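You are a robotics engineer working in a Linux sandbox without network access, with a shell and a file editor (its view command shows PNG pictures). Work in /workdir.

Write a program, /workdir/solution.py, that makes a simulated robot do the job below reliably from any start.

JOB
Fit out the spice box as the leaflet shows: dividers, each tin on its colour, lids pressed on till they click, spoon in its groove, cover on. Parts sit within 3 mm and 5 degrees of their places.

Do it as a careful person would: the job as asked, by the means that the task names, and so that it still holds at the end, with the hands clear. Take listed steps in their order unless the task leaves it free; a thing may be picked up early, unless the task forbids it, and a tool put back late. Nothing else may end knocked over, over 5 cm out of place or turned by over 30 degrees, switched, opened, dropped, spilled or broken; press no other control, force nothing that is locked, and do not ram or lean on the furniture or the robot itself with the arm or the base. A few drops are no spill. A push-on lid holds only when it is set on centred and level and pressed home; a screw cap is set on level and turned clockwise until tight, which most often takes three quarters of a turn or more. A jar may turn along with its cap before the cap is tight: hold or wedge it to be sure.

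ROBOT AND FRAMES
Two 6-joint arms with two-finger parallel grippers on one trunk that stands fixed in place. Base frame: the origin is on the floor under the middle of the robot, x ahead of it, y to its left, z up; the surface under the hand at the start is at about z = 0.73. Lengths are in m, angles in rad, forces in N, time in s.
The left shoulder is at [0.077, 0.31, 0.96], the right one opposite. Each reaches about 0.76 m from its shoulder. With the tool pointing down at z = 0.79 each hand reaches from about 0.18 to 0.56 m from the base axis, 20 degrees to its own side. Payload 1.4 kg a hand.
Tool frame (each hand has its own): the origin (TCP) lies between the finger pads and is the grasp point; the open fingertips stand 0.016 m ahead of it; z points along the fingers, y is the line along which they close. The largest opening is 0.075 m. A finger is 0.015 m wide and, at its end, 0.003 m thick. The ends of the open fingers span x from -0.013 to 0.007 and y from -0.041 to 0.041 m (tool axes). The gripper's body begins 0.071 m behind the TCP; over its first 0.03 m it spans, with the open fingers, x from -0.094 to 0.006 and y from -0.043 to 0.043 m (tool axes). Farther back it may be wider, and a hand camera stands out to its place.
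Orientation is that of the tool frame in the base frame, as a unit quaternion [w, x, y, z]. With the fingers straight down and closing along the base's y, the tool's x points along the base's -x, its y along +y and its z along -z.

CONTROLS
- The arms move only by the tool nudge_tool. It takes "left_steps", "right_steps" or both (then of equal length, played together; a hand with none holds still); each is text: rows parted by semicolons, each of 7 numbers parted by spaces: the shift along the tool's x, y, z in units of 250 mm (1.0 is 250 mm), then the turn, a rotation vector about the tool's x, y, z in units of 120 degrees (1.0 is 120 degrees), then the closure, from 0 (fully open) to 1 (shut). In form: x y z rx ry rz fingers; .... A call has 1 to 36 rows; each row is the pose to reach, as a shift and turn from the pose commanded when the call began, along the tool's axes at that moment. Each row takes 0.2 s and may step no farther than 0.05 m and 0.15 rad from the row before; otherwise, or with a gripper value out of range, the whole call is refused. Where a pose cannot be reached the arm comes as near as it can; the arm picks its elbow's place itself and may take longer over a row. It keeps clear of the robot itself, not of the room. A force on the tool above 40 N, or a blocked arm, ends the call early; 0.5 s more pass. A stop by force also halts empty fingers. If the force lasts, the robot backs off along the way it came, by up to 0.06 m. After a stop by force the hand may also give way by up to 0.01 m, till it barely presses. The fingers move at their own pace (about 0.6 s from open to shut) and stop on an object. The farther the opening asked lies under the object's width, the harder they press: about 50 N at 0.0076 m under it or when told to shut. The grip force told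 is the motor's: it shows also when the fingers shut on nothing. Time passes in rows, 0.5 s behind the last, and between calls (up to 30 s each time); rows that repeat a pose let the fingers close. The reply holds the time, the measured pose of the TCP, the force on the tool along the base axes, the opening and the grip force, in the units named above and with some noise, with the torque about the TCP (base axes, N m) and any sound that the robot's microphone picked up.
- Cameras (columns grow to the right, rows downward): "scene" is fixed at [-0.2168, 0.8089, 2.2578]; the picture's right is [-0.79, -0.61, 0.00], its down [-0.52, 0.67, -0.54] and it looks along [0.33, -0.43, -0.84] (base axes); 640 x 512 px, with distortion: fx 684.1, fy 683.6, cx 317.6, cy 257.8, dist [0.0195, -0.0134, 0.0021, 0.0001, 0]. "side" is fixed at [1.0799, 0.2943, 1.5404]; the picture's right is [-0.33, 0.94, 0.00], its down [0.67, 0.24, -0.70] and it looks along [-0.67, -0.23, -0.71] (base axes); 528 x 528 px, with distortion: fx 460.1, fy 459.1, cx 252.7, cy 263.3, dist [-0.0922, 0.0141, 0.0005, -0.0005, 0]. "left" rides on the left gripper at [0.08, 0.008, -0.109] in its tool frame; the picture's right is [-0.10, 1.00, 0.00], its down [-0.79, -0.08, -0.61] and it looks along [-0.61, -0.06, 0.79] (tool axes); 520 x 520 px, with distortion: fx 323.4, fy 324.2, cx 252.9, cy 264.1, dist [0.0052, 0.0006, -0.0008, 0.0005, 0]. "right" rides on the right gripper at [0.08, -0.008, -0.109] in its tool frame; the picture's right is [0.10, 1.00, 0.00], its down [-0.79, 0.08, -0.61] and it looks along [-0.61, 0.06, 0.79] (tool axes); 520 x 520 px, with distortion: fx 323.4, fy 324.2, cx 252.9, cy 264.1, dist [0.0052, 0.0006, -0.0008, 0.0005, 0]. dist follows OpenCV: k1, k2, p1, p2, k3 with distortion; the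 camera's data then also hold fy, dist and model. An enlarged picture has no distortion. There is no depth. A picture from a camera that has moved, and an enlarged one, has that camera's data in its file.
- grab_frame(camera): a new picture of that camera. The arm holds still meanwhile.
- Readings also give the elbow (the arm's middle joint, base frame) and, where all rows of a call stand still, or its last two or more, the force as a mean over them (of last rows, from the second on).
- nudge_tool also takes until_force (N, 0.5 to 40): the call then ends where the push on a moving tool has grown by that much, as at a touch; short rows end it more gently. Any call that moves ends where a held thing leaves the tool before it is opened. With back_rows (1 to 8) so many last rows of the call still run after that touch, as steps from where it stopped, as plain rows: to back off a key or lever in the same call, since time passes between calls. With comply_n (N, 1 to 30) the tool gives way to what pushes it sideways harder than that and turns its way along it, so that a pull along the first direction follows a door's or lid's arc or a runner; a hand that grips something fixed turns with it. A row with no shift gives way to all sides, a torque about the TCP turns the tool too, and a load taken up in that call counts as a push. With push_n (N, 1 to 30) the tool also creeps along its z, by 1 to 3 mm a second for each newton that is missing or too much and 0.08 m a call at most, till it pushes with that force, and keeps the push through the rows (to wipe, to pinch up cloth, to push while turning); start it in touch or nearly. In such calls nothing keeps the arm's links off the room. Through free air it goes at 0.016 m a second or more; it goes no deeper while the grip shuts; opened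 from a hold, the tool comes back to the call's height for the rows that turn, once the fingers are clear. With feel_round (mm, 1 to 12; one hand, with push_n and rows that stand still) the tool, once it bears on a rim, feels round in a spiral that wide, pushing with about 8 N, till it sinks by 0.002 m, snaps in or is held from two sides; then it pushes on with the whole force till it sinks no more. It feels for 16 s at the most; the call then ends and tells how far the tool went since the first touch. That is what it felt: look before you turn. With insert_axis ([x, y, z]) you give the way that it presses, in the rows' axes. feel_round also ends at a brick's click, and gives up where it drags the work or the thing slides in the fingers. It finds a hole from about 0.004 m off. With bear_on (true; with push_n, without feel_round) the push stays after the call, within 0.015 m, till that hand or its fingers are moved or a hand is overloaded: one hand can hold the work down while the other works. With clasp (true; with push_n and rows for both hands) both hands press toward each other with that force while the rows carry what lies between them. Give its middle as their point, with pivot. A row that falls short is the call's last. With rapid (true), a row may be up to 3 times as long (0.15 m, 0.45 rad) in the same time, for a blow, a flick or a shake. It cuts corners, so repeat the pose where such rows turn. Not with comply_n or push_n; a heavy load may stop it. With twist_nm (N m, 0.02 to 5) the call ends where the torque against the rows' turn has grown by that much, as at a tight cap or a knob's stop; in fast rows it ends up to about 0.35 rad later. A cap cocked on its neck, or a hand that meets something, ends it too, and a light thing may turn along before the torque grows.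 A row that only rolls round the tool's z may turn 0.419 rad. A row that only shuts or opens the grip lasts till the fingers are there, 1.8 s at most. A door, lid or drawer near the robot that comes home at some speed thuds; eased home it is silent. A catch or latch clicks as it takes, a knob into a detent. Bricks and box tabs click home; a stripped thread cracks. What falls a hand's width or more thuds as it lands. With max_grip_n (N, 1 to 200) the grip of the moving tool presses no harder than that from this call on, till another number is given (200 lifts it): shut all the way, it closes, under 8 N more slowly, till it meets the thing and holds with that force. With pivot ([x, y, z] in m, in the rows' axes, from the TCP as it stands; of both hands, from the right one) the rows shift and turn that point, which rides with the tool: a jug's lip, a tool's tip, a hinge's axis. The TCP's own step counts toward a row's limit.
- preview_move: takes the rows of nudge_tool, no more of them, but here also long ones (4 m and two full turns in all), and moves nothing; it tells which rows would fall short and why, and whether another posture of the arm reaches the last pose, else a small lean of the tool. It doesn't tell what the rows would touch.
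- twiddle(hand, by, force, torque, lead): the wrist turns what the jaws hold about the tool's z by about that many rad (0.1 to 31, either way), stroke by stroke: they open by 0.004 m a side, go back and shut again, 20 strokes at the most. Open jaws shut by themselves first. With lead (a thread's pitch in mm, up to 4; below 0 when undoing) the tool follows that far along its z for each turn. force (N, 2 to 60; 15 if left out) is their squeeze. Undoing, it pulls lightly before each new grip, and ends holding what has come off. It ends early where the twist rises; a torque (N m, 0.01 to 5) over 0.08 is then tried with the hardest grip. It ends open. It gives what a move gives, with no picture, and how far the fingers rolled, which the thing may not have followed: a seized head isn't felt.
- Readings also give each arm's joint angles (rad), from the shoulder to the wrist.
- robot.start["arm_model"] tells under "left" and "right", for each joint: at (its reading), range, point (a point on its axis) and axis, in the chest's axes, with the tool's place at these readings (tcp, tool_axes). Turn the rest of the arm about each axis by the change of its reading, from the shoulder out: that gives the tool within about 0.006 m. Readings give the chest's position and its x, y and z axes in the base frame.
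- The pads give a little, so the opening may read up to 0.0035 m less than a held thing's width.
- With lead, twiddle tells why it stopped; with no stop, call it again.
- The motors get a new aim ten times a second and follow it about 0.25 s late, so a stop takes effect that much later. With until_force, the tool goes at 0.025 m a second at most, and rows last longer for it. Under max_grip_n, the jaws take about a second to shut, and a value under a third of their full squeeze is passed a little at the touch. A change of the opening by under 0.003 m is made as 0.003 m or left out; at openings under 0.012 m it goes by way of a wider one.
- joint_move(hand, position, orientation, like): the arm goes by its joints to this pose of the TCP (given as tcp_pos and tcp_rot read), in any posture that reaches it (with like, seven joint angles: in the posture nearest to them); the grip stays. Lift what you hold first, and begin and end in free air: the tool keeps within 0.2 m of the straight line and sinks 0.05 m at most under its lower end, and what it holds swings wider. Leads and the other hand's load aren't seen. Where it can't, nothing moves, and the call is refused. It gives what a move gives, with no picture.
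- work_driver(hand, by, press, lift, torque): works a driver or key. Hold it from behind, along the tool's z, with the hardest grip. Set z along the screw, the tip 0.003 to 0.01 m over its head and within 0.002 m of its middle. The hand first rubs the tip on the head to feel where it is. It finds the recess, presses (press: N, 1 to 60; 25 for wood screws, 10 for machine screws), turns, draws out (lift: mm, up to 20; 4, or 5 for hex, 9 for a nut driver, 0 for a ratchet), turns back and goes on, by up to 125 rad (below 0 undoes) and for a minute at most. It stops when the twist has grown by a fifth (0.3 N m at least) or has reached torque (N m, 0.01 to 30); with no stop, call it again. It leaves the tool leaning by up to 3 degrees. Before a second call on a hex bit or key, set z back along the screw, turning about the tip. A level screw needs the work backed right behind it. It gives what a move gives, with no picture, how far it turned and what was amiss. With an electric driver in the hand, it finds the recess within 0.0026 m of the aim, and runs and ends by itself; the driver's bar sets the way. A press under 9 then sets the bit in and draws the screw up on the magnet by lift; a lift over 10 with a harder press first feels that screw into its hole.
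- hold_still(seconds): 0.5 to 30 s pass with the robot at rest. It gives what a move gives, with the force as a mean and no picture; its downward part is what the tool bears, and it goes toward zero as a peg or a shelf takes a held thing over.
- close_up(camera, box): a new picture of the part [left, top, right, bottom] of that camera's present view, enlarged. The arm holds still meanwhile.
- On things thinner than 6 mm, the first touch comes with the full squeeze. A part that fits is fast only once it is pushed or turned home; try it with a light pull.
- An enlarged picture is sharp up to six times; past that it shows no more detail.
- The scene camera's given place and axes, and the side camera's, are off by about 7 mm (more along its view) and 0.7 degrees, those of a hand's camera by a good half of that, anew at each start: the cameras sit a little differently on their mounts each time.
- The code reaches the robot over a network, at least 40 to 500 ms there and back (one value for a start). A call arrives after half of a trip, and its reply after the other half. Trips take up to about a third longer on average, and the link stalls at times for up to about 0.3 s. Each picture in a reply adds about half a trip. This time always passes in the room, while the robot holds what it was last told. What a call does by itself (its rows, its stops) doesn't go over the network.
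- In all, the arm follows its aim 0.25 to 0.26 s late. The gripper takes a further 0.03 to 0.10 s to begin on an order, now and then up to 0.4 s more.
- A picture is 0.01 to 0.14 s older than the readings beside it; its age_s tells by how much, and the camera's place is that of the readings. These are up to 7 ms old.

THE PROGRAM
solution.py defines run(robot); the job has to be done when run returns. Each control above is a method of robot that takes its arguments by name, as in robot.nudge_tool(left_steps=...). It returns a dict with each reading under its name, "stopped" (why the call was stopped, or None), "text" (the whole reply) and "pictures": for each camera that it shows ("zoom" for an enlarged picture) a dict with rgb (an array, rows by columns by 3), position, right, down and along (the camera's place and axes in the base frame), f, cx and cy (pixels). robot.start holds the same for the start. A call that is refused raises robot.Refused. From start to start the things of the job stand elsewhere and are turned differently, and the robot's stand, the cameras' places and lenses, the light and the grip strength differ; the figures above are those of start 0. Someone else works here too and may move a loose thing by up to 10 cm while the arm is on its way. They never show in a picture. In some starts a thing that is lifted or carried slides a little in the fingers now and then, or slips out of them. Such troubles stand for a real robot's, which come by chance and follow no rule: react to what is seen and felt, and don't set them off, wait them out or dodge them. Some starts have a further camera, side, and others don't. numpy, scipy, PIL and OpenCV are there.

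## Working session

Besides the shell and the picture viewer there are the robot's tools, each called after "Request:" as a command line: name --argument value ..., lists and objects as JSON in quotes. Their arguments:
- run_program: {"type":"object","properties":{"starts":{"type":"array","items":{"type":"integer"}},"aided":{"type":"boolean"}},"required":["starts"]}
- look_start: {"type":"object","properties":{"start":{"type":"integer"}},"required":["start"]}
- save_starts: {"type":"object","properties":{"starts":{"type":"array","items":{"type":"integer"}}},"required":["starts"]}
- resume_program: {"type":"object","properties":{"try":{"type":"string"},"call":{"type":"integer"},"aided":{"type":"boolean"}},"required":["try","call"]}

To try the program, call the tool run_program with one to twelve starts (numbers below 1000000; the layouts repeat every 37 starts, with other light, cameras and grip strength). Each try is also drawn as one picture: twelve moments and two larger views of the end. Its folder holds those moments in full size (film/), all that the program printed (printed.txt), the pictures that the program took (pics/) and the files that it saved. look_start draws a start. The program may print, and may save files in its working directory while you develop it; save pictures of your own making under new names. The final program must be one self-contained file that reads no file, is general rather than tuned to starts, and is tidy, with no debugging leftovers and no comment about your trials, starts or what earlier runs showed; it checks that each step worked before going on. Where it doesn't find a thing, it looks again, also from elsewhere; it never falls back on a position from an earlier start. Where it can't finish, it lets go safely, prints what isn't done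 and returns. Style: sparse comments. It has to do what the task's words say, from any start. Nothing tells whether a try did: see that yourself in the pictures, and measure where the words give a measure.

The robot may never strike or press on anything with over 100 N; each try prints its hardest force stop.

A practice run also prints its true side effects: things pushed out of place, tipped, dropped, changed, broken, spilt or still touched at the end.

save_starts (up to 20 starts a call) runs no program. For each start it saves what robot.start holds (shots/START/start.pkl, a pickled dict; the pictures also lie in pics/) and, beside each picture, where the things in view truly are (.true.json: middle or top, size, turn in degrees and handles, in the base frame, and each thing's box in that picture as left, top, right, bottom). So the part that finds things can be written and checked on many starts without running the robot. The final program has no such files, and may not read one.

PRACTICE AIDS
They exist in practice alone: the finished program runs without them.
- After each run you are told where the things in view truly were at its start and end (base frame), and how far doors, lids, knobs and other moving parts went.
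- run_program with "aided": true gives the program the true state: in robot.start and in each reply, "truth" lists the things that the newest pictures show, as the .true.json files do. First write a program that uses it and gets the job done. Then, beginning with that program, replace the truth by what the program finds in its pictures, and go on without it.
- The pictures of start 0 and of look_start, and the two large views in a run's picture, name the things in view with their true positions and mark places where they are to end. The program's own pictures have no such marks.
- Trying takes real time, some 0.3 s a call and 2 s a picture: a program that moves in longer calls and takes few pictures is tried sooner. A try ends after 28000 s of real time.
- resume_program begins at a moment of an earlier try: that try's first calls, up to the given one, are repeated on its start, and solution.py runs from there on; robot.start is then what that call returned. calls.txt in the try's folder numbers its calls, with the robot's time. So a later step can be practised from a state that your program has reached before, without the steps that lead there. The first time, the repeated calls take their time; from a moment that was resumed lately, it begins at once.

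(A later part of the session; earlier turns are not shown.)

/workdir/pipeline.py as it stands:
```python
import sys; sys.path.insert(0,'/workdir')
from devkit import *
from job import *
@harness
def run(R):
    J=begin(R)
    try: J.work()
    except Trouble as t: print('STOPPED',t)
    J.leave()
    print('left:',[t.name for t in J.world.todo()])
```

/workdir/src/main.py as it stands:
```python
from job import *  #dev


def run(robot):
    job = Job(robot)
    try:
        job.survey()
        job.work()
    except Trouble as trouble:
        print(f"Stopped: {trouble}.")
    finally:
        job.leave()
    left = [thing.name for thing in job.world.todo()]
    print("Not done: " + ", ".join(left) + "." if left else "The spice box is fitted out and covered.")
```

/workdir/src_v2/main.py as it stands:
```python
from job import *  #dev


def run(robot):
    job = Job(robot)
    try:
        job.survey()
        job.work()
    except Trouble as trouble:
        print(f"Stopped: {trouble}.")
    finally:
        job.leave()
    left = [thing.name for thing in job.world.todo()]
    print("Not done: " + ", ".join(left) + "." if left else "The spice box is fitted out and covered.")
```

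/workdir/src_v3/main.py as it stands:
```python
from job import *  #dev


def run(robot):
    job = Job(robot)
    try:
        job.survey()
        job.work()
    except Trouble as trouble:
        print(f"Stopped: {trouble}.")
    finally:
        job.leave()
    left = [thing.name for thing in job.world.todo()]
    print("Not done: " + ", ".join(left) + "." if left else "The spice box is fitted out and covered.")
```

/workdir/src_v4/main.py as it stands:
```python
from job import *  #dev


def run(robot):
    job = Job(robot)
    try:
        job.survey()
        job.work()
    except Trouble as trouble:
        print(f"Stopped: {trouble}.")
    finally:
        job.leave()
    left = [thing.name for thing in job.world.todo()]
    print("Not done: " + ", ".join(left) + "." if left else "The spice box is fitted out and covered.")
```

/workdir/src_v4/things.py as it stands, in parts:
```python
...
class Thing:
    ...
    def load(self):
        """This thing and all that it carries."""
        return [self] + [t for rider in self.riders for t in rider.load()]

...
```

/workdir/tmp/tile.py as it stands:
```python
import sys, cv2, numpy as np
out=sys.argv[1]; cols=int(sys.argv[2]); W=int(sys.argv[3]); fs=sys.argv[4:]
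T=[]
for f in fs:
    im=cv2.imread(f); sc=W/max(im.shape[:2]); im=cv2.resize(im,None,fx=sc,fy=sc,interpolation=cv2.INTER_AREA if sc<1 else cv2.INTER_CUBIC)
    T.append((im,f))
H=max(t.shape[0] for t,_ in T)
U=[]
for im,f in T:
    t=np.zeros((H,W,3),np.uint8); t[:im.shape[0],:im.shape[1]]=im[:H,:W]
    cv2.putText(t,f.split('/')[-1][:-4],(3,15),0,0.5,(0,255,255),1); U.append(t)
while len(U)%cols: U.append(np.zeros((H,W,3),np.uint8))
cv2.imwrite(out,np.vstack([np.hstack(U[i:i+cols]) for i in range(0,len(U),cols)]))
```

```bash
cd /workdir; cat > tmp/e4.py <<'EOF'
from tmp.ed import *
sub('main.py','''    except Trouble as trouble:
''','''    except Exception as trouble:
''')
EOF
./py tmp/e4.py; ./py build.py; cp pipeline.py solution.py
```

```text
2252 lines; longest 129
```

Request:
run_program --starts '[13,48,41,62,45,55,56,65,69]' --aided true

```text
start 13: the program ran to its end; ended at 1653 s after 802 calls; force stops 0; side effects: none; picture: runs/044_start13/film.png
truly, at the start (base frame, m): spice box middle [0.491, 0.13, 0.749], turned 160.0 degrees; long divider middle [0.373, 0.416, 0.749], turned -79.0 degrees; short divider middle [0.34, 0.409, 0.749], turned -79.0 degrees; short divider middle [0.307, 0.402, 0.749], turned -79.0 degrees; cardamom tin middle [0.626, -0.052, 0.751], turned 149.0 degrees; ginger tin middle [0.322, 0.032, 0.751], turned -10.0 degrees; cinnamon tin middle [0.42, -0.123, 0.751], turned 116.0 degrees; cloves tin middle [0.466, -0.28, 0.751], turned 3.0 degrees; pepper tin middle [0.329, -0.061, 0.751], turned -143.0 degrees; fennel tin middle [0.421, -0.036, 0.751], turned -45.0 degrees; steel spice spoon middle [0.322, 0.247, 0.739], turned 110.0 degrees; spice box cover middle [0.527, 0.379, 0.768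], turned 0.0 degrees; tin lid middle [0.512, -0.036, 0.742], turned 2.0 degrees; tin lid middle [0.661, -0.288, 0.742], turned -150.0 degrees; tin lid middle [0.479, -0.203, 0.742], turned -96.0 degrees; tin lid middle [0.761, -0.068, 0.742], turned 150.0 degrees
truly, at the end (base frame, m): spice box middle [0.491, 0.13, 0.749], turned 160.0 degrees; long divider middle [0.485, 0.113, 0.753], turned 160.0 degrees; short divider middle [0.457, 0.123, 0.753], turned 70.0 degrees; short divider middle [0.514, 0.102, 0.753], turned -110.0 degrees; cardamom tin middle [0.532, 0.063, 0.761], turned 160.0 degrees; ginger tin middle [0.475, 0.084, 0.761], turned 104.0 degrees; cinnamon tin middle [0.418, 0.105, 0.761], turned 96.0 degrees; cloves tin middle [0.552, 0.121, 0.761], turned 89.0 degrees; pepper tin middle [0.495, 0.142, 0.761], turned -45.0 degrees; fennel tin middle [0.439, 0.161, 0.761], turned -65.0 degrees; steel spice spoon middle [0.335, 0.0, 0.733], turned 61.0 degrees; spice box cover middle [0.527, 0.379, 0.768], turned 0.0 degrees; tin lid middle [0.495, 0.142, 0.787], turned 9.0 degrees; tin lid middle [0.439, 0.161, 0.787], turned -65.0 degrees; tin lid middle [0.418, 0.105, 0.787], turned -71.0 degrees; tin lid middle [0.794, -0.1, 0.742], turned 152.0 degrees
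S@41 d0@71 d1@129 d2@168 t3@201 t4@226 t5@267 t4@289 t6@319 t7@349 t8@386 t4@414 l9@460 l10@491 l11@537 l12@588 l11@603 l13@650 l12@672 l11@691 STOPPED the lid of the purple tin could not be put in its place
left: ['lid of the purple tin', 'spoon', 'cover']

start 48: the program ran to its end; ended at 2042 s after 1050 calls; force stops 0; side effects: none; picture: runs/044_start48/film.png
truly, at the start (base frame, m): spice box middle [0.548, 0.066, 0.749], turned -88.0 degrees; long divider middle [0.426, 0.273, 0.749], turned -100.0 degrees; short divider middle [0.393, 0.279, 0.749], turned -100.0 degrees; short divider middle [0.359, 0.284, 0.749], turned -100.0 degrees; cardamom tin middle [0.379, -0.163, 0.751], turned -88.0 degrees; ginger tin middle [0.464, -0.117, 0.751], turned 121.0 degrees; cinnamon tin middle [0.452, -0.208, 0.751], turned 39.0 degrees; cloves tin middle [0.445, -0.368, 0.751], turned -91.0 degrees; pepper tin middle [0.366, -0.066, 0.751], turned 1.0 degrees; fennel tin middle [0.54, -0.263, 0.751], turned -162.0 degrees; steel spice spoon middle [0.406, 0.073, 0.744], turned -76.0 degrees; spice box cover middle [0.573, 0.328, 0.768], turned -82.0 degrees; tin lid middle [0.545, -0.08, 0.742], turned -85.0 degrees; tin lid middle [0.785, -0.177, 0.742], turned -77.0 degrees; tin lid middle [0.528, -0.362, 0.742], turned -124.0 degrees; tin lid middle [0.775, -0.274, 0.742], turned 114.0 degrees
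truly, at the end (base frame, m): spice box middle [0.519, 0.08, 0.749], turned -83.0 degrees; long divider middle [0.538, 0.082, 0.753], turned 97.0 degrees; short divider middle [0.541, 0.051, 0.753], turned -173.0 degrees; short divider middle [0.534, 0.111, 0.753], turned -173.0 degrees; cardamom tin middle [0.561, 0.144, 0.761], turned -53.0 degrees; ginger tin middle [0.568, 0.086, 0.761], turned 145.0 degrees; cinnamon tin middle [0.576, 0.026, 0.761], turned 77.0 degrees; cloves tin middle [0.502, 0.137, 0.761], turned -65.0 degrees; pepper tin middle [0.509, 0.077, 0.761], turned 22.0 degrees; fennel tin middle [0.516, 0.019, 0.761], turned -110.0 degrees; steel spice spoon middle [0.46, 0.072, 0.763], turned -83.0 degrees; spice box cover middle [0.518, 0.08, 0.798], turned -83.0 degrees; tin lid middle [0.502, 0.137, 0.787], turned 58.0 degrees; tin lid middle [0.568, 0.086, 0.787], turned -3.0 degrees; tin lid middle [0.516, 0.019, 0.787], turned -73.0 degrees; tin lid middle [0.561, 0.144, 0.787], turned 152.0 degrees
S@41 d0@231 d1@257 d2@286 t3@323 t4@361 t5@418 t6@452 t7@483 t8@538 l9@593 t3@608 t8@626 l10@675 l11@726 l12@771 l13@880 l14@964 s15@1022 c16@1048 left: []

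start 41: the program ran to its end; ended at 1376 s after 756 calls; force stops 0; side effects: none; picture: runs/044_start41/film.png
truly, at the start (base frame, m): spice box middle [0.484, 0.146, 0.749], turned -81.0 degrees; long divider middle [0.434, 0.4, 0.749], turned -96.0 degrees; short divider middle [0.4, 0.404, 0.749], turned -96.0 degrees; short divider middle [0.366, 0.408, 0.749], turned -96.0 degrees; cardamom tin middle [0.415, -0.057, 0.751], turned -157.0 degrees; ginger tin middle [0.329, -0.024, 0.751], turned 174.0 degrees; cinnamon tin middle [0.449, -0.307, 0.751], turned -38.0 degrees; cloves tin middle [0.577, -0.134, 0.751], turned -117.0 degrees; pepper tin middle [0.347, -0.154, 0.751], turned 54.0 degrees; fennel tin middle [0.353, -0.333, 0.751], turned 35.0 degrees; steel spice spoon middle [0.302, 0.193, 0.733], turned -122.0 degrees; spice box cover middle [0.61, 0.471, 0.768], turned 87.0 degrees; tin lid middle [0.504, -0.015, 0.742], turned -102.0 degrees; tin lid middle [0.491, -0.132, 0.742], turned -90.0 degrees; tin lid middle [0.48, -0.219, 0.742], turned -111.0 degrees; tin lid middle [0.62, -0.056, 0.742], turned -82.0 degrees
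truly, at the end (base frame, m): spice box middle [0.484, 0.146, 0.749], turned -81.0 degrees; long divider middle [0.502, 0.149, 0.753], turned 99.0 degrees; short divider middle [0.507, 0.119, 0.753], turned -171.0 degrees; short divider middle [0.497, 0.178, 0.753], turned -171.0 degrees; cardamom tin middle [0.523, 0.212, 0.761], turned -147.0 degrees; ginger tin middle [0.531, 0.154, 0.761], turned -164.0 degrees; cinnamon tin middle [0.541, 0.095, 0.761], turned 18.0 degrees; cloves tin middle [0.463, 0.204, 0.761], turned -77.0 degrees; pepper tin middle [0.473, 0.143, 0.761], turned 155.0 degrees; fennel tin middle [0.481, 0.086, 0.761], turned 74.0 degrees; steel spice spoon middle [0.423, 0.136, 0.763], turned -81.0 degrees; spice box cover middle [0.483, 0.146, 0.798], turned 99.0 degrees; tin lid middle [0.463, 0.204, 0.787], turned -94.0 degrees; tin lid middle [0.531, 0.154, 0.787], turned 69.0 degrees; tin lid middle [0.481, 0.086, 0.787], turned 73.0 degrees; tin lid middle [0.541, 0.095, 0.787], turned -31.0 degrees
S@41 d0@77 d1@103 d2@135 t3@176 t4@201 t5@232 t6@278 t7@322 t8@361 l9@420 l10@455 l11@490 l12@540 l13@621 l14@665 s15@731 c16@754 left: []

start 62: the program ran to its end; ended at 1147 s after 616 calls; force stops 0; side effects: none; picture: runs/044_start62/film.png
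truly, at the start (base frame, m): spice box middle [0.355, 0.135, 0.749], turned -90.0 degrees; long divider middle [0.281, 0.343, 0.749], turned -105.0 degrees; short divider middle [0.248, 0.351, 0.749], turned -105.0 degrees; short divider middle [0.215, 0.36, 0.749], turned -105.0 degrees; cardamom tin middle [0.393, -0.219, 0.751], turned 113.0 degrees; ginger tin middle [0.208, 0.034, 0.751], turned -69.0 degrees; cinnamon tin middle [0.266, -0.196, 0.751], turned 2.0 degrees; cloves tin middle [0.292, -0.042, 0.751], turned 101.0 degrees; pepper tin middle [0.211, -0.095, 0.751], turned -50.0 degrees; fennel tin middle [0.317, -0.3, 0.751], turned 100.0 degrees; steel spice spoon middle [0.21, 0.189, 0.744], turned -68.0 degrees; spice box cover middle [0.423, 0.381, 0.768], turned -83.0 degrees; tin lid middle [0.48, -0.186, 0.742], turned -7.0 degrees; tin lid middle [0.697, -0.091, 0.742], turned 67.0 degrees; tin lid middle [0.391, -0.131, 0.742], turned 37.0 degrees; tin lid middle [0.511, -0.087, 0.742], turned -85.0 degrees
truly, at the end (base frame, m): spice box middle [0.355, 0.135, 0.749], turned -90.0 degrees; long divider middle [0.373, 0.135, 0.753], turned 90.0 degrees; short divider middle [0.373, 0.106, 0.753], turned 180.0 degrees; short divider middle [0.373, 0.165, 0.753], turned 180.0 degrees; cardamom tin middle [0.404, 0.194, 0.761], turned -112.0 degrees; ginger tin middle [0.403, 0.135, 0.761], turned -9.0 degrees; cinnamon tin middle [0.403, 0.076, 0.761], turned -9.0 degrees; cloves tin middle [0.343, 0.196, 0.761], turned 117.0 degrees; pepper tin middle [0.343, 0.136, 0.761], turned -33.0 degrees; fennel tin middle [0.343, 0.077, 0.761], turned 140.0 degrees; steel spice spoon middle [0.289, 0.137, 0.763], turned -86.0 degrees;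 spice box cover middle [0.423, 0.381, 0.768], turned -83.0 degrees; tin lid middle [0.343, 0.077, 0.787], turned -68.0 degrees; tin lid middle [0.403, 0.135, 0.787], turned 113.0 degrees; tin lid middle [0.404, 0.194, 0.787], turned 67.0 degrees; tin lid middle [0.403, 0.076, 0.787], turned -70.0 degrees
S@41 d0@109 d1@136 d2@166 t3@201 t4@227 t5@274 t6@299 t7@330 t8@355 l11@394 l9@426 l10@459 l12@509 l13@548 l14@591 STOPPED the spoon could not be put in its place
left: ['spoon', 'cover']

start 45: the program ran to its end; ended at 811 s after 398 calls; force stops 0; side effects: none; picture: runs/044_start45/film.png
truly, at the start (base frame, m): spice box middle [0.571, 0.105, 0.749], turned -88.0 degrees; long divider middle [0.462, 0.37, 0.749], turned -90.0 degrees; short divider middle [0.428, 0.371, 0.749], turned -90.0 degrees; short divider middle [0.394, 0.371, 0.749], turned -90.0 degrees; cardamom tin middle [0.385, -0.329, 0.751], turned -69.0 degrees; ginger tin middle [0.342, -0.25, 0.751], turned -82.0 degrees; cinnamon tin middle [0.672, -0.352, 0.751], turned 140.0 degrees; cloves tin middle [0.58, -0.33, 0.751], turned 118.0 degrees; pepper tin middle [0.406, -0.169, 0.751], turned -166.0 degrees; fennel tin middle [0.736, -0.208, 0.751], turned 28.0 degrees; steel spice spoon middle [0.397, 0.163, 0.74], turned -84.0 degrees; spice box cover middle [0.617, 0.421, 0.768], turned -172.0 degrees; tin lid middle [0.554, -0.089, 0.742], turned -77.0 degrees; tin lid middle [0.521, -0.19, 0.742], turned 25.0 degrees; tin lid middle [0.49, -0.279, 0.742], turned -78.0 degrees; tin lid middle [0.631, -0.114, 0.742], turned -96.0 degrees
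truly, at the end (base frame, m): spice box middle [0.542, 0.115, 0.749], turned -85.0 degrees; long divider middle [0.56, 0.117, 0.753], turned -84.0 degrees; short divider middle [0.563, 0.087, 0.753], turned -175.0 degrees; short divider middle [0.557, 0.147, 0.753], turned -175.0 degrees; cardamom tin middle [0.583, 0.181, 0.761], turned -18.0 degrees; ginger tin middle [0.591, 0.121, 0.761], turned -32.0 degrees; cinnamon tin middle [0.596, 0.06, 0.761], turned -155.0 degrees; cloves tin middle [0.58, -0.33, 0.751], turned 118.0 degrees; pepper tin middle [0.406, -0.169, 0.751], turned -166.0 degrees; fennel tin middle [0.38, 0.226, 0.754], turned -130.0 degrees; steel spice spoon middle [0.398, 0.163, 0.74], turned -84.0 degrees; spice box cover middle [0.617, 0.421, 0.768], turned -172.0 degrees; tin lid middle [0.554, -0.089, 0.742], turned -77.0 degrees; tin lid middle [0.521, -0.19, 0.742], turned 25.0 degrees; tin lid middle [0.49, -0.279, 0.742], turned -78.0 degrees; tin lid middle [0.631, -0.114, 0.742], turned -96.0 degrees
S@41 d0@85 d1@114 d2@140 t3@176 t4@217 t5@269 STOPPED the blue tin could not be put in its place
left: ['blue tin', 'black tin', 'purple tin', 'lid', 'lid', 'lid', 'lid', 'lid', 'lid', 'spoon', 'cover']

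start 55: the program ran to its end; ended at 1371 s after 707 calls; force stops 0; side effects: none; picture: runs/044_start55/film.png
truly, at the start (base frame, m): spice box middle [0.558, 0.104, 0.749], turned -7.0 degrees; long divider middle [0.437, 0.368, 0.749], turned -82.0 degrees; short divider middle [0.403, 0.363, 0.749], turned -82.0 degrees; short divider middle [0.37, 0.358, 0.749], turned -82.0 degrees; cardamom tin middle [0.482, -0.186, 0.751], turned -145.0 degrees; ginger tin middle [0.349, -0.06, 0.751], turned -154.0 degrees; cinnamon tin middle [0.35, -0.367, 0.751], turned -166.0 degrees; cloves tin middle [0.754, -0.285, 0.751], turned -26.0 degrees; pepper tin middle [0.387, -0.197, 0.751], turned 170.0 degrees; fennel tin middle [0.428, -0.282, 0.751], turned 25.0 degrees; steel spice spoon middle [0.379, 0.191, 0.733], turned 57.0 degrees; spice box cover middle [0.606, 0.411, 0.768], turned 1.0 degrees; tin lid middle [0.564, -0.055, 0.742], turned 166.0 degrees; tin lid middle [0.646, -0.284, 0.742], turned 75.0 degrees; tin lid middle [0.564, -0.354, 0.742], turned 16.0 degrees; tin lid middle [0.469, -0.042, 0.742], turned 161.0 degrees
truly, at the end (base frame, m): spice box middle [0.531, 0.117, 0.749], turned -2.0 degrees; long divider middle [0.532, 0.135, 0.753], turned 178.0 degrees; short divider middle [0.562, 0.134, 0.753], turned -92.0 degrees; short divider middle [0.502, 0.136, 0.753], turned -92.0 degrees; cardamom tin middle [0.473, 0.169, 0.761], turned -119.0 degrees; ginger tin middle [0.532, 0.166, 0.761], turned -94.0 degrees; cinnamon tin middle [0.592, 0.163, 0.761], turned -119.0 degrees; cloves tin middle [0.471, 0.109, 0.761], turned 17.0 degrees; pepper tin middle [0.532, 0.105, 0.761], turned -160.0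 degrees; fennel tin middle [0.591, 0.103, 0.761], turned 85.0 degrees; steel spice spoon middle [0.53, 0.056, 0.763], turned -2.0 degrees; spice box cover middle [0.53, 0.116, 0.798], turned -2.0 degrees; tin lid middle [0.532, 0.166, 0.787], turned -91.0 degrees; tin lid middle [0.532, 0.105, 0.787], turned 148.0 degrees; tin lid middle [0.471, 0.109, 0.787], turned -18.0 degrees; tin lid middle [0.473, 0.169, 0.787], turned -170.0 degrees
S@41 d0@89 d1@128 d2@161 t3@200 t4@229 t5@267 t6@303 t7@342 t8@381 l9@425 l10@464 l11@512 l12@561 l13@604 l14@652 s15@681 c16@705 left: []

start 56: the program ran to its end; ended at 110 s after 50 calls; force stops 0; side effects: none; picture: runs/044_start56/film.png
truly, at the start (base frame, m): spice box middle [0.371, 0.101, 0.749], turned -82.0 degrees; long divider middle [0.279, 0.337, 0.749], turned -101.0 degrees; short divider middle [0.245, 0.344, 0.749], turned -101.0 degrees; short divider middle [0.212, 0.35, 0.749], turned -101.0 degrees; cardamom tin middle [0.296, -0.149, 0.751], turned -56.0 degrees; ginger tin middle [0.327, -0.067, 0.751], turned -35.0 degrees; cinnamon tin middle [0.315, -0.234, 0.751], turned 0.0 degrees; cloves tin middle [0.592, -0.352, 0.751], turned -50.0 degrees; pepper tin middle [0.204, -0.184, 0.751], turned 14.0 degrees; fennel tin middle [0.395, -0.182, 0.751], turned -168.0 degrees; steel spice spoon middle [0.233, -0.07, 0.733], turned -94.0 degrees; spice box cover middle [0.427, 0.398, 0.768], turned -86.0 degrees; tin lid middle [0.409, -0.105, 0.742], turned -104.0 degrees; tin lid middle [0.224, -0.274, 0.742], turned 32.0 degrees; tin lid middle [0.357, -0.348, 0.742], turned -13.0 degrees; tin lid middle [0.506, -0.068, 0.742], turned 19.0 degrees
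truly, at the end (base frame, m): spice box middle [0.371, 0.101, 0.749], turned -82.0 degrees; long divider middle [0.279, 0.337, 0.749], turned -101.0 degrees; short divider middle [0.245, 0.344, 0.749], turned -101.0 degrees; short divider middle [0.212, 0.35, 0.749], turned -101.0 degrees; cardamom tin middle [0.296, -0.149, 0.751], turned -56.0 degrees; ginger tin middle [0.327, -0.067, 0.751], turned -35.0 degrees; cinnamon tin middle [0.315, -0.234, 0.751], turned 0.0 degrees; cloves tin middle [0.592, -0.352, 0.751], turned -50.0 degrees; pepper tin middle [0.204, -0.184, 0.751], turned 14.0 degrees; fennel tin middle [0.395, -0.182, 0.751], turned -168.0 degrees; steel spice spoon middle [0.233, -0.07, 0.733], turned -94.0 degrees; spice box cover middle [0.427, 0.398, 0.768], turned -86.0 degrees; tin lid middle [0.409, -0.105, 0.742], turned -104.0 degrees; tin lid middle [0.224, -0.274, 0.742], turned 32.0 degrees; tin lid middle [0.357, -0.348, 0.742], turned -13.0 degrees; tin lid middle [0.506, -0.068, 0.742], turned 19.0 degrees
S@41   File "/workdir/src/find.py", line 64, in seek
    stack = np.array([self.scores(pattern, yaw) for yaw in yaws])
                      ~~~~~~~~~~~^^^^^^^^^^^^^^
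  File "/workdir/src/find.py", line 51, in scores
    for material, z, points, weight in pattern:
                                       ^^^^^^^
TypeError: 'NoneType' object is not iterable

start 65: the program ran to its end; ended at 1425 s after 734 calls; force stops 0; side effects: none; picture: runs/044_start65/film.png
truly, at the start (base frame, m): spice box middle [0.358, 0.148, 0.749], turned -87.0 degrees; long divider middle [0.276, 0.411, 0.749], turned -103.0 degrees; short divider middle [0.243, 0.418, 0.749], turned -103.0 degrees; short divider middle [0.209, 0.426, 0.749], turned -103.0 degrees; cardamom tin middle [0.332, -0.132, 0.751], turned -85.0 degrees; ginger tin middle [0.207, 0.035, 0.751], turned 82.0 degrees; cinnamon tin middle [0.202, -0.282, 0.751], turned 170.0 degrees; cloves tin middle [0.214, -0.053, 0.751], turned -76.0 degrees; pepper tin middle [0.331, -0.045, 0.751], turned 165.0 degrees; fennel tin middle [0.291, -0.255, 0.751], turned -85.0 degrees; steel spice spoon middle [0.526, 0.165, 0.733], turned 91.0 degrees; spice box cover middle [0.422, 0.388, 0.768], turned -87.0 degrees; tin lid middle [0.512, -0.252, 0.742], turned 45.0 degrees; tin lid middle [0.407, -0.15, 0.742], turned -100.0 degrees; tin lid middle [0.24, -0.183, 0.742], turned -165.0 degrees; tin lid middle [0.65, -0.106, 0.742], turned -62.0 degrees
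truly, at the end (base frame, m): spice box middle [0.358, 0.149, 0.749], turned -87.0 degrees; long divider middle [0.377, 0.15, 0.753], turned 93.0 degrees; short divider middle [0.378, 0.12, 0.753], turned -176.0 degrees; short divider middle [0.375, 0.18, 0.753], turned -177.0 degrees; cardamom tin middle [0.402, 0.212, 0.761], turned 95.0 degrees; ginger tin middle [0.406, 0.153, 0.761], turned 132.0 degrees; cinnamon tin middle [0.41, 0.093, 0.761], turned 84.0 degrees; cloves tin middle [0.344, 0.208, 0.761], turned 18.0 degrees; pepper tin middle [0.346, 0.147, 0.761], turned -153.0 degrees; fennel tin middle [0.352, 0.089, 0.761], turned -82.0 degrees; steel spice spoon middle [0.297, 0.152, 0.763], turned -86.0 degrees; spice box cover middle [0.422, 0.388, 0.768], turned -87.0 degrees; tin lid middle [0.346, 0.147, 0.787], turned 107.0 degrees; tin lid middle [0.41, 0.093, 0.787], turned -86.0 degrees; tin lid middle [0.352, 0.089, 0.787], turned 62.0 degrees; tin lid middle [0.344, 0.208, 0.787], turned -4.0 degrees
S@41 d0@73 d1@102 d2@131 t3@160 t4@227 t5@319 t6@346 t7@377 t8@412 l10@444 l9@488 l11@527 l12@561 l13@617 l14@673 STOPPED the spoon could not be put in its place
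left: ['spoon', 'cover']

start 69: the program ran to its end; ended at 1603 s after 900 calls; force stops 1, the hardest at 44 N; side effects: none; picture: runs/044_start69/film.png
truly, at the start (base frame, m): spice box middle [0.508, 0.171, 0.749], turned 4.0 degrees; long divider middle [0.37, 0.404, 0.749], turned -92.0 degrees; short divider middle [0.336, 0.405, 0.749], turned -92.0 degrees; short divider middle [0.302, 0.405, 0.749], turned -92.0 degrees; cardamom tin middle [0.388, -0.111, 0.751], turned 45.0 degrees; ginger tin middle [0.416, -0.006, 0.751], turned -42.0 degrees; cinnamon tin middle [0.295, -0.051, 0.751], turned 93.0 degrees; cloves tin middle [0.422, -0.304, 0.751], turned -139.0 degrees; pepper tin middle [0.518, -0.048, 0.751], turned -84.0 degrees; fennel tin middle [0.329, 0.043, 0.751], turned -77.0 degrees; steel spice spoon middle [0.338, 0.247, 0.744], turned -138.0 degrees; spice box cover middle [0.534, 0.446, 0.768], turned 94.0 degrees; tin lid middle [0.529, -0.293, 0.742], turned -28.0 degrees; tin lid middle [0.725, -0.214, 0.742], turned 64.0 degrees; tin lid middle [0.338, -0.226, 0.742], turned -45.0 degrees; tin lid middle [0.595, -0.041, 0.742], turned -100.0 degrees
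truly, at the end (base frame, m): spice box middle [0.508, 0.171, 0.749], turned 4.0 degrees; long divider middle [0.507, 0.189, 0.753], turned -176.0 degrees; short divider middle [0.536, 0.191, 0.753], turned -86.0 degrees; short divider middle [0.478, 0.186, 0.753], turned 94.0 degrees; cardamom tin middle [0.446, 0.215, 0.761], turned 49.0 degrees; ginger tin middle [0.505, 0.219, 0.761], turned 52.0 degrees; cinnamon tin middle [0.563, 0.223, 0.761], turned 115.0 degrees; pepper tin middle [0.509, 0.159, 0.761], turned -80.0 degrees; fennel tin middle [0.57, 0.164, 0.761], turned -72.0 degrees; steel spice spoon middle [0.514, 0.11, 0.763], turned 5.0 degrees; spice box cover middle [0.507, 0.17, 0.798], turned 4.0 degrees; tin lid middle [0.446, 0.215, 0.787], turned 52.0 degrees; tin lid middle [0.509, 0.159, 0.787], turned -110.0 degrees; tin lid middle [0.45, 0.153, 0.787], turned 79.0 degrees; tin lid middle [0.563, 0.223, 0.787], turned -51.0 degrees; tin lid middle [0.57, 0.164, 0.787], turned 146.0 degrees
S@41 d0@127 d1@165 d2@191 t3@220 t4@253 t5@278 t6@317 t7@346 t8@387 l9@451 l10@508 l9@532 l11@599 l12@647 l13@705 l14@757 l12@778 l14@796 l12@823 s15@869 c16@898 left: []
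```

```bash
cd /workdir; F(){ sed 's/|[^|]*| F/F/' runs/044_start$1/notes.txt; }; echo == 56; F 56 | cut -c1-160 | head -20; echo == 45; F 45 | awk '/^blue tin/{f=1} f' | cut -c1-150 | head -90
```

```text
== 56
survey ['rac48', 'red57', 'yel50', 'gre57', 'blu61', 'bla67', 'pur56', 'lid95', 'lid94', 'lid93', 'lid91', 'lid91', 'lid90', 'spo86', 'cov60']
long divider left final cost 0.24 lean 0 bend 2.34 1.53 t 71.1 call 41
 rack 0.82/607 -2.1 2.0 0.7 0.1 0.1 0.2
 seen 0.79/191 -0.2 0.1 -0.0 -0.0 0.0 -0.1 z 7.2 c 43
 seen 0.40/87 -0.5 -0.1 0.1 0.0 0.0 0.2 z 7.3 c 45
TROUBLE the long divider is not where it was c 45
== 45
blue tin right relay cost 3.67 lean 50 bend 0.67 1.77 t 498.6 call 269
 seen 0.58/73 -5.1 -0.2 -1.0 0.0 0.1 0.0 z -1.0 c 272
 seen 0.74/54 -1.4 2.2 -1.5 0.0 0.1 0.0 z -2.5 c 274
 down 1.6 [-2.4, -0.4, 2.8]
 trim 6 1.0 0.3 1.4 -0.0
 grip 0.0454 57.8
blue tin left final cost 0.87 lean 25 bend 2.12 1.00 t 535.9 call 286
 seen 0.77/96 2.6 -5.2 0.7 0.0 0.0 0.0 z 0.7 c 289
 seen 0.60/74 -0.3 -0.4 0.4 0.0 0.0 0.0 z 1.1 c 291
 down -2.2 [0.3, -0.4, 2.6]
 trim 1 -0.9 0.2 0.6 0.0
 grip 0.0453 56.7
SHORT t: 555.4
TROUBLE the left hand has lost its hold c 295
 find blue tin 0 2 0.43 c 301
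blue tin left final cost 0.87 lean 25 bend 2.16 1.00 t 561.7 call 301
 seen 0.45/56 4.4 -0.6 -0.9 -0.0 -0.0 -0.0 z -0.5 c 303
 seen 0.32/40 2.2 -1.3 -0.1 -0.0 -0.0 0.0 z -0.6 c 305
TROUBLE the blue tin is not where it was c 305
 find blue tin 0 2 0.31 c 310
blue tin left final cost 1.00 lean 25 bend 2.00 1.00 t 580.3 call 310
 seen 0.34/42 1.5 2.0 0.3 -0.0 -0.0 -0.0 z 1.2 c 312
TROUBLE the blue tin is not where it was c 312
 find blue tin 0 2 0.32 c 317
blue tin left final cost 1.07 lean 25 bend 1.98 1.00 t 596.5 call 317
 seen 0.41/51 2.0 0.2 -0.6 -0.0 -0.0 0.0 z 1.2 c 319
 seen 0.35/44 0.6 -3.3 -1.9 0.0 0.0 -0.0 z -0.7 c 321
TROUBLE the blue tin is not where it was c 321
 find blue tin 0 2 0.33 c 326
blue tin left final cost 1.42 lean 25 bend 2.10 1.00 t 618.3 call 326
 seen 0.44/55 1.2 -0.3 -0.4 -0.0 -0.0 -0.0 z 1.5 c 328
 seen 0.39/48 2.0 -0.3 -1.0 0.0 -0.0 0.0 z 0.5 c 330
TROUBLE the blue tin is not where it was c 330
 find blue tin 0 2 0.34 c 335
blue tin left final cost 1.50 lean 25 bend 2.12 1.00 t 639.7 call 335
 seen 0.40/50 2.4 1.4 0.3 -0.0 -0.0 -0.0 z 1.2 c 337
 seen 0.27/34 1.0 -1.2 0.5 -0.0 0.0 0.0 z 1.7 c 339
TROUBLE the blue tin is not where it was c 339
 find blue tin 0 2 0.33 c 344
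blue tin left final cost 1.62 lean 25 bend 1.83 1.00 t 660.8 call 344
 seen 0.31/38 -0.0 0.9 0.9 -0.0 -0.0 0.0 z 3.0 c 346
TROUBLE the blue tin is not where it was c 346
 find blue tin 0 2 0.28 c 351
blue tin left final cost 2.05 lean 25 bend 1.81 1.00 t 681.0 call 351
 seen 0.43/53 1.0 -0.8 -0.9 -0.0 -0.0 0.0 z 0.2 c 353
 seen 0.33/41 0.0 -0.5 -0.5 -0.0 -0.0 -0.0 z -0.3 c 355
TROUBLE the blue tin is not where it was c 355
 find blue tin 0 2 0.35 c 360
blue tin left final cost 2.21 lean 25 bend 2.15 1.00 t 705.7 call 360
 seen 0.40/50 1.7 -0.4 -0.6 -0.0 -0.0 0.0 z 1.7 c 362
 seen 0.29/36 1.2 -0.9 0.3 -0.0 -0.0 -0.0 z 2.0 c 364
TROUBLE the blue tin is not where it was c 364
 find blue tin 0 2 0.34 c 369
blue tin left final cost 2.44 lean 25 bend 2.05 1.00 t 728.5 call 369
 seen 0.42/52 2.0 -1.1 -0.7 -0.0 -0.0 0.0 z 0.2 c 371
 seen 0.35/44 0.9 -0.4 -0.3 -0.0 0.0 -0.0 z -0.1 c 373
TROUBLE the blue tin is not where it was c 373
 find blue tin 0 2 0.34 c 378
blue tin left final cost 2.66 lean 25 bend 2.07 1.00 t 753.0 call 378
 seen 0.38/47 2.6 1.0 -0.4 -0.0 0.0 0.0 z 0.4 c 380
TROUBLE the blue tin is not where it was c 380
 find blue tin 0 2 0.30 c 385
blue tin left final cost 2.85 lean 25 bend 2.14 1.00 t 771.3 call 385
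 seen 0.48/59 2.3 -1.0 -0.6 -0.0 -0.0 -0.0 z 0.1 c 387
 seen 0.36/45 2.1 0.6 -0.4 -0.0 -0.0 0.0 z -0.3 c 389
TROUBLE the blue tin is not where it was c 389
 find blue tin 0 2 0.33 c 394
blue tin left final cost 2.98 lean 20 bend 1.79 0.81 t 792.5 call 394
 seen 0.28/35 0.1 2.9 0.6 -0.0 0.0 -0.0 z 1.5 c 396
TROUBLE the blue tin is not where it was c 396
```

```bash
cd /workdir; F(){ sed 's/|[^|]*| F/F/' runs/044_start$1/notes.txt; }; echo == 62; F 62 | awk '/^spoon/{f=1} f' | cut -c1-150 | head -40; echo == 65; F 65 | awk '/^spoon/{f=1} f' | cut -c1-150 | head -50
```

```text
== 62
spoon left final cost 1.30 lean 15 bend 2.13 1.61 t 1067.2 call 591
SHORT t: 1077.6
 one 0.93/99 1.2 2.8 2.8 -0.3 8.9 -1.2
 seen 0.50/164 1.8 3.5 9.6 -3.7 15.1 -2.1 z 16.5 c 597
 seen 0.57/58 1.2 -0.5 -1.8 0.0 0.0 -0.3 z 14.6 c 599
 down 2.5 [0.0, -0.5, 2.3]
 trim 2 0.1 0.9 -0.4 -0.4
 grip 0.0037 54.7
SHORT t: 1092.4
TROUBLE the left hand has lost its hold c 604
 find spoon 0 2 0.00 c 611
 find spoon 1 4 0.25 c 615
TROUBLE the spoon is out of reach c 615
TROUBLE the spoon is out of reach c 615
TROUBLE the spoon is out of reach c 615
TROUBLE the spoon is out of reach c 615
TROUBLE the spoon is out of reach c 615
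TROUBLE the spoon is out of reach c 615
TROUBLE the spoon is out of reach c 615
TROUBLE the spoon is out of reach c 615
TROUBLE the spoon is out of reach c 615
TROUBLE the spoon is out of reach c 615
TROUBLE the spoon is out of reach c 615
TROUBLE the spoon is out of reach c 615
TROUBLE the spoon is out of reach c 615
== 65
spoon left final cost 0.40 lean 0 bend 0.93 1.87 t 1288.0 call 673
 one 0.80/84 2.1 -1.1 0.3 -0.3 0.2 -0.8
 seen 0.80/177 2.5 -1.5 -3.2 -5.2 1.7 -1.2 z -2.4 c 677
 seen 0.75/76 -0.0 0.1 0.1 -0.0 -0.0 -0.5 z -2.3 c 679
 down 2.7 [3.1, 0.1, 8.1]
 trim 6 -1.1 -0.5 -1.3 -0.3
 grip 0.0047 54.4
  obs 1.2 4.6 59.7 0.0 -2.4 1.7 | 0.79/68 1.7 0.1 2.1 -1.1 -4.2 0.1 F 2.3 c 690
  obs -0.6 3.4 25.4 0.0 -0.2 0.5 | 0.73/66 1.6 0.3 2.5 -1.0 -4.6 0.2 F 2.3 c 693
  obs -1.7 0.6 11.4 0.0 -0.1 0.6 | 0.83/73 1.6 0.2 2.9 -0.7 -5.1 0.2 F 1.6 c 696
  obs 3.1 1.1 5.2 -0.0 0.8 0.5 | 0.70/63 1.4 0.4 3.1 -0.7 -4.6 0.3 F -0.6 c 699
  obs -1.5 0.9 4.8 -0.0 0.8 0.8 | 0.81/72 1.0 0.5 3.6 -0.8 -4.2 0.3 F 2.6 c 703
  obs -1.2 0.3 4.8 -0.0 1.1 0.8 | 0.83/74 0.6 0.6 3.8 -0.7 -3.5 0.4 F 4.4 c 707
  rests -4.5 0.0 2.5 -0.5 0.8 0.9 | 0.85/187 | 0.57/338 -0.0 0.0 -0.1 -0.0 -0.0 -0.1 0.88/420 -0.4 -0.7 0.7 -0.0 0.0 -0.0 c 711
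   self/others 0.78/151:-1.3,-0.1 0.67/120:-0.4,-0.5 0.44/55:-0.7,-1.2 0.71/107:-0.3,1.8 0.64/125:1.4,-0.6 0.53/80:0.2,0.9
spoon left inside cost 0.34 lean 5 bend 1.92 1.92 t 1349.3 call 711
 seen 0.94/101 -3.3 0.7 0.1 -0.0 -0.0 0.1 z 32.6 c 713
 seen 0.92/95 -0.8 -0.7 -1.6 -0.0 0.0 0.2 z 31.1 c 715
 down 5.9 [-2.2, -2.8, 25.7]
 trim 6 0.1 -4.3 -1.4 -0.2
 grip 0.0 37.2
TROUBLE the spoon is not where it was c 723
 find spoon 0 2 0.00 c 729
 find spoon 1 4 0.25 c 733
TROUBLE the spoon is out of reach c 733
TROUBLE the spoon is out of reach c 733
TROUBLE the spoon is out of reach c 733
TROUBLE the spoon is out of reach c 733
TROUBLE the spoon is out of reach c 733
TROUBLE the spoon is out of reach c 733
TROUBLE the spoon is out of reach c 733
TROUBLE the spoon is out of reach c 733
TROUBLE the spoon is out of reach c 733
TROUBLE the spoon is out of reach c 733
TROUBLE the spoon is out of reach c 733
TROUBLE the spoon is out of reach c 733
```

```bash
cd /workdir; ./py tmp/tile.py tmp/v.png 3 520 runs/044_start56/d0043.png runs/044_start56/d0045.png runs/044_start45/d0303.png runs/044_start45/d0305.png runs/044_start45/d0312.png runs/044_start45/d0346.png; cat > tmp/tr.py <<'EOF'
import sys,pickle,numpy as np
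run,name,a,b=sys.argv[1],sys.argv[2],int(sys.argv[3]),int(sys.argv[4])
L=pickle.load(open(f'/workdir/runs/{run}/log.pkl','rb')); last=None
for i in range(a,min(b+1,len(L))):
    r=L[i][2]; t=[(x['centre'],x['yaw'],x['tilt']) for x in r.get('truth',[]) if name in x['name']]
    if t and t!=last: print(i,L[i][0],t); last=t
EOF
./py tmp/tr.py 044_start45 fennel 286 330; ./py tmp/tr.py 044_start62 spoon 591 616;  ./py tmp/tr.py 044_start65 spoon 690 734; ./py tmp/tr.py 044_start56 long 0 50
```

```text
286 nudge_tool [([0.356, 0.135, 0.751], 73.0, 0)]
293 nudge_tool [([0.355, 0.135, 0.751], 73.0, 0)]
294 nudge_tool [([0.355, 0.135, 0.77], 73.0, 0)]
295 nudge_tool [([0.38, 0.226, 0.754], -130.0, 7)]
591 hold_still [([0.21, 0.189, 0.744], -68.0, 0)]
602 nudge_tool [([0.209, 0.19, 0.745], -69.0, 7)]
603 nudge_tool [([0.21, 0.189, 0.761], -70.0, 7)]
604 nudge_tool [([0.289, 0.137, 0.763], -86.0, 0)]
690 close_up [([0.302, 0.151, 0.822], -85.0, 1)]
691 nudge_tool [([0.301, 0.153, 0.787], -86.0, 3)]
694 nudge_tool [([0.298, 0.153, 0.773], -86.0, 3)]
697 nudge_tool [([0.298, 0.148, 0.766], -86.0, 4)]
700 nudge_tool [([0.298, 0.148, 0.767], -86.0, 4)]
701 nudge_tool [([0.298, 0.153, 0.765], -86.0, 3)]
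704 nudge_tool [([0.298, 0.153, 0.767], -86.0, 3)]
705 nudge_tool [([0.297, 0.152, 0.765], -86.0, 3)]
708 nudge_tool [([0.297, 0.152, 0.763], -86.0, 0)]
0 start [([0.279, 0.337, 0.749], -101.0, 0)]
```

View /workdir/tmp/v.png

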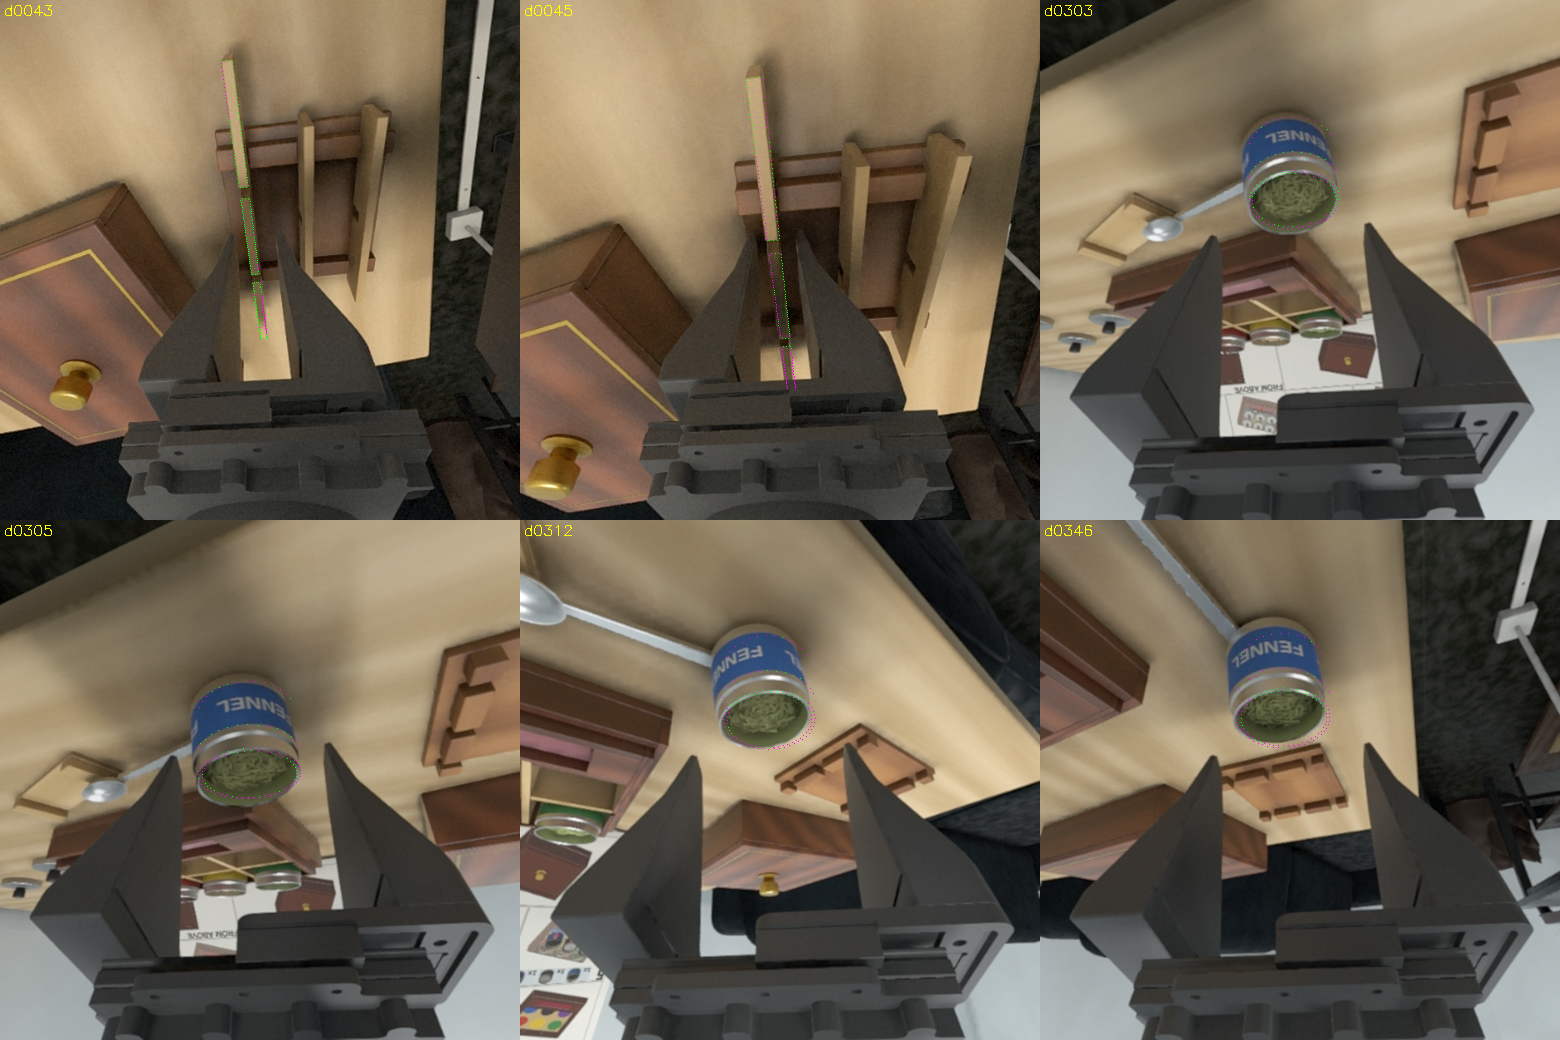

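```bash
cd /workdir; for f in runs/0{3,4}*/notes.txt; do n=$(grep -c "lost its hold" $f); [ $n -gt 0 ] && { echo -n "$f: "; grep -E "cost|lost its hold" $f | grep -B1 "lost its hold" | cut -c1-60 | tr '\n' ';'; echo; }; done; ls -d runs/04*; for s in 13 48 41 55 69 65 62; do echo == $s; grep -E "TROUBLE|SHORT|find|aside" runs/044_start$s/notes.txt | uniq -w 40 | cut -c1-110 | head -24; done
```

```text
runs/043_start5/notes.txt: cover left final cost 0.20 lean 0 bend 1.01 1.07 t 1704.6 ca;TROUBLE the left hand has lost its hold c 826;
runs/044_start13/notes.txt: spoon left relay cost 0.11 lean 0 bend 2.08 1.41 t 1359.8 ca;TROUBLE the left hand has lost its hold c 704;
runs/044_start45/notes.txt: blue tin left final cost 0.87 lean 25 bend 2.12 1.00 t 535.9;TROUBLE the left hand has lost its hold c 295;
runs/044_start62/notes.txt: spoon left final cost 1.30 lean 15 bend 2.13 1.61 t 1067.2 c;TROUBLE the left hand has lost its hold c 604;
runs/044_start65/notes.txt: green tin right relay cost 0.01 lean 0 bend 1.72 1.28 t 453.;TROUBLE the right hand has lost its hold c 237;
runs/040_start11
runs/040_start13
runs/040_start17
runs/040_start23
runs/041_start16
runs/041_start17
runs/041_start18
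runs/041_start19
runs/041_start20
runs/041_start21
runs/041_start23
runs/041_start8
runs/042_start11
runs/042_start13
runs/042_start17
runs/042_start18
runs/042_start19
runs/042_start20
runs/042_start23
runs/042_start34
runs/042_start8
runs/043_start11
runs/043_start13
runs/043_start20
runs/043_start23
runs/043_start27
runs/043_start34
runs/043_start5
runs/043_start9
runs/044_start13
runs/044_start41
runs/044_start45
runs/044_start48
runs/044_start55
runs/044_start56
runs/044_start62
runs/044_start65
runs/044_start69
== 13
TROUBLE the short divider does not go into its slots c 102
SHORT t: 1393.0
TROUBLE the left hand has lost its hold c 704
 find spoon 0 2 0.78 c 710
 find lid of the purple tin 0 2 0.86 c 766
 find lid of the purple tin 0 2 0.85 c 801
TROUBLE the lid of the purple tin is out of reach c 801
== 48
 find box 0 2 0.73 c 59
TROUBLE the long divider does not go into its slots c 84
TROUBLE the purple tin is not where it was c 486
 find purple tin 0 2 0.53 c 491
 find lid of the green tin 0 2 0.91 c 828
 find lid of the yellow tin 0 2 0.92 c 921
== 41
== 55
 find box 0 2 0.67 c 58
== 69
SHORT t: 137.4
TROUBLE stopped in row 3 (left hand): the force on the tool passed its limit at 44 N (the readings are from af
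SHORT t: 139.4
SHORT t: 148.8
SHORT t: 150.4
SHORT t: 152.0
SHORT t: 153.5
SHORT t: 155.1
SHORT t: 156.6
SHORT t: 158.2
TROUBLE the long divider does not go into its slots c 102
TROUBLE the fingers do not get to the lid of the purple tin c 398
== 65
 find rack 0 2 0.59 c 45
TROUBLE the yellow tin is not where it was c 165
 find yellow tin 0 0 0.00 c 166
 find yellow tin 1 2 0.00 c 170
 find yellow tin 2 4 0.00 c 174
 find yellow tin 3 6 0.59 c 178
TROUBLE the yellow tin is not where it was c 182
 find yellow tin 0 0 0.00 c 183
 find yellow tin 1 2 0.00 c 187
 find yellow tin 2 4 0.00 c 191
 find yellow tin 3 6 0.56 c 195
SHORT t: 477.7
TROUBLE the right hand has lost its hold c 237
 find green tin 0 2 0.52 c 243
TROUBLE the fingers do not get to the green tin c 254
TROUBLE the spoon is not where it was c 723
 find spoon 0 2 0.00 c 729
 find spoon 1 4 0.25 c 733
TROUBLE the spoon is out of reach c 733
== 62
TROUBLE the rack is not where it was c 43
 find rack 0 2 0.00 c 48
 find rack 1 4 0.57 c 52
TROUBLE the green tin is not where it was c 241
 find green tin 0 2 0.42 c 247
SHORT t: 1077.6
SHORT t: 1092.4
TROUBLE the left hand has lost its hold c 604
 find spoon 0 2 0.00 c 611
 find spoon 1 4 0.25 c 615
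TROUBLE the spoon is out of reach c 615
```

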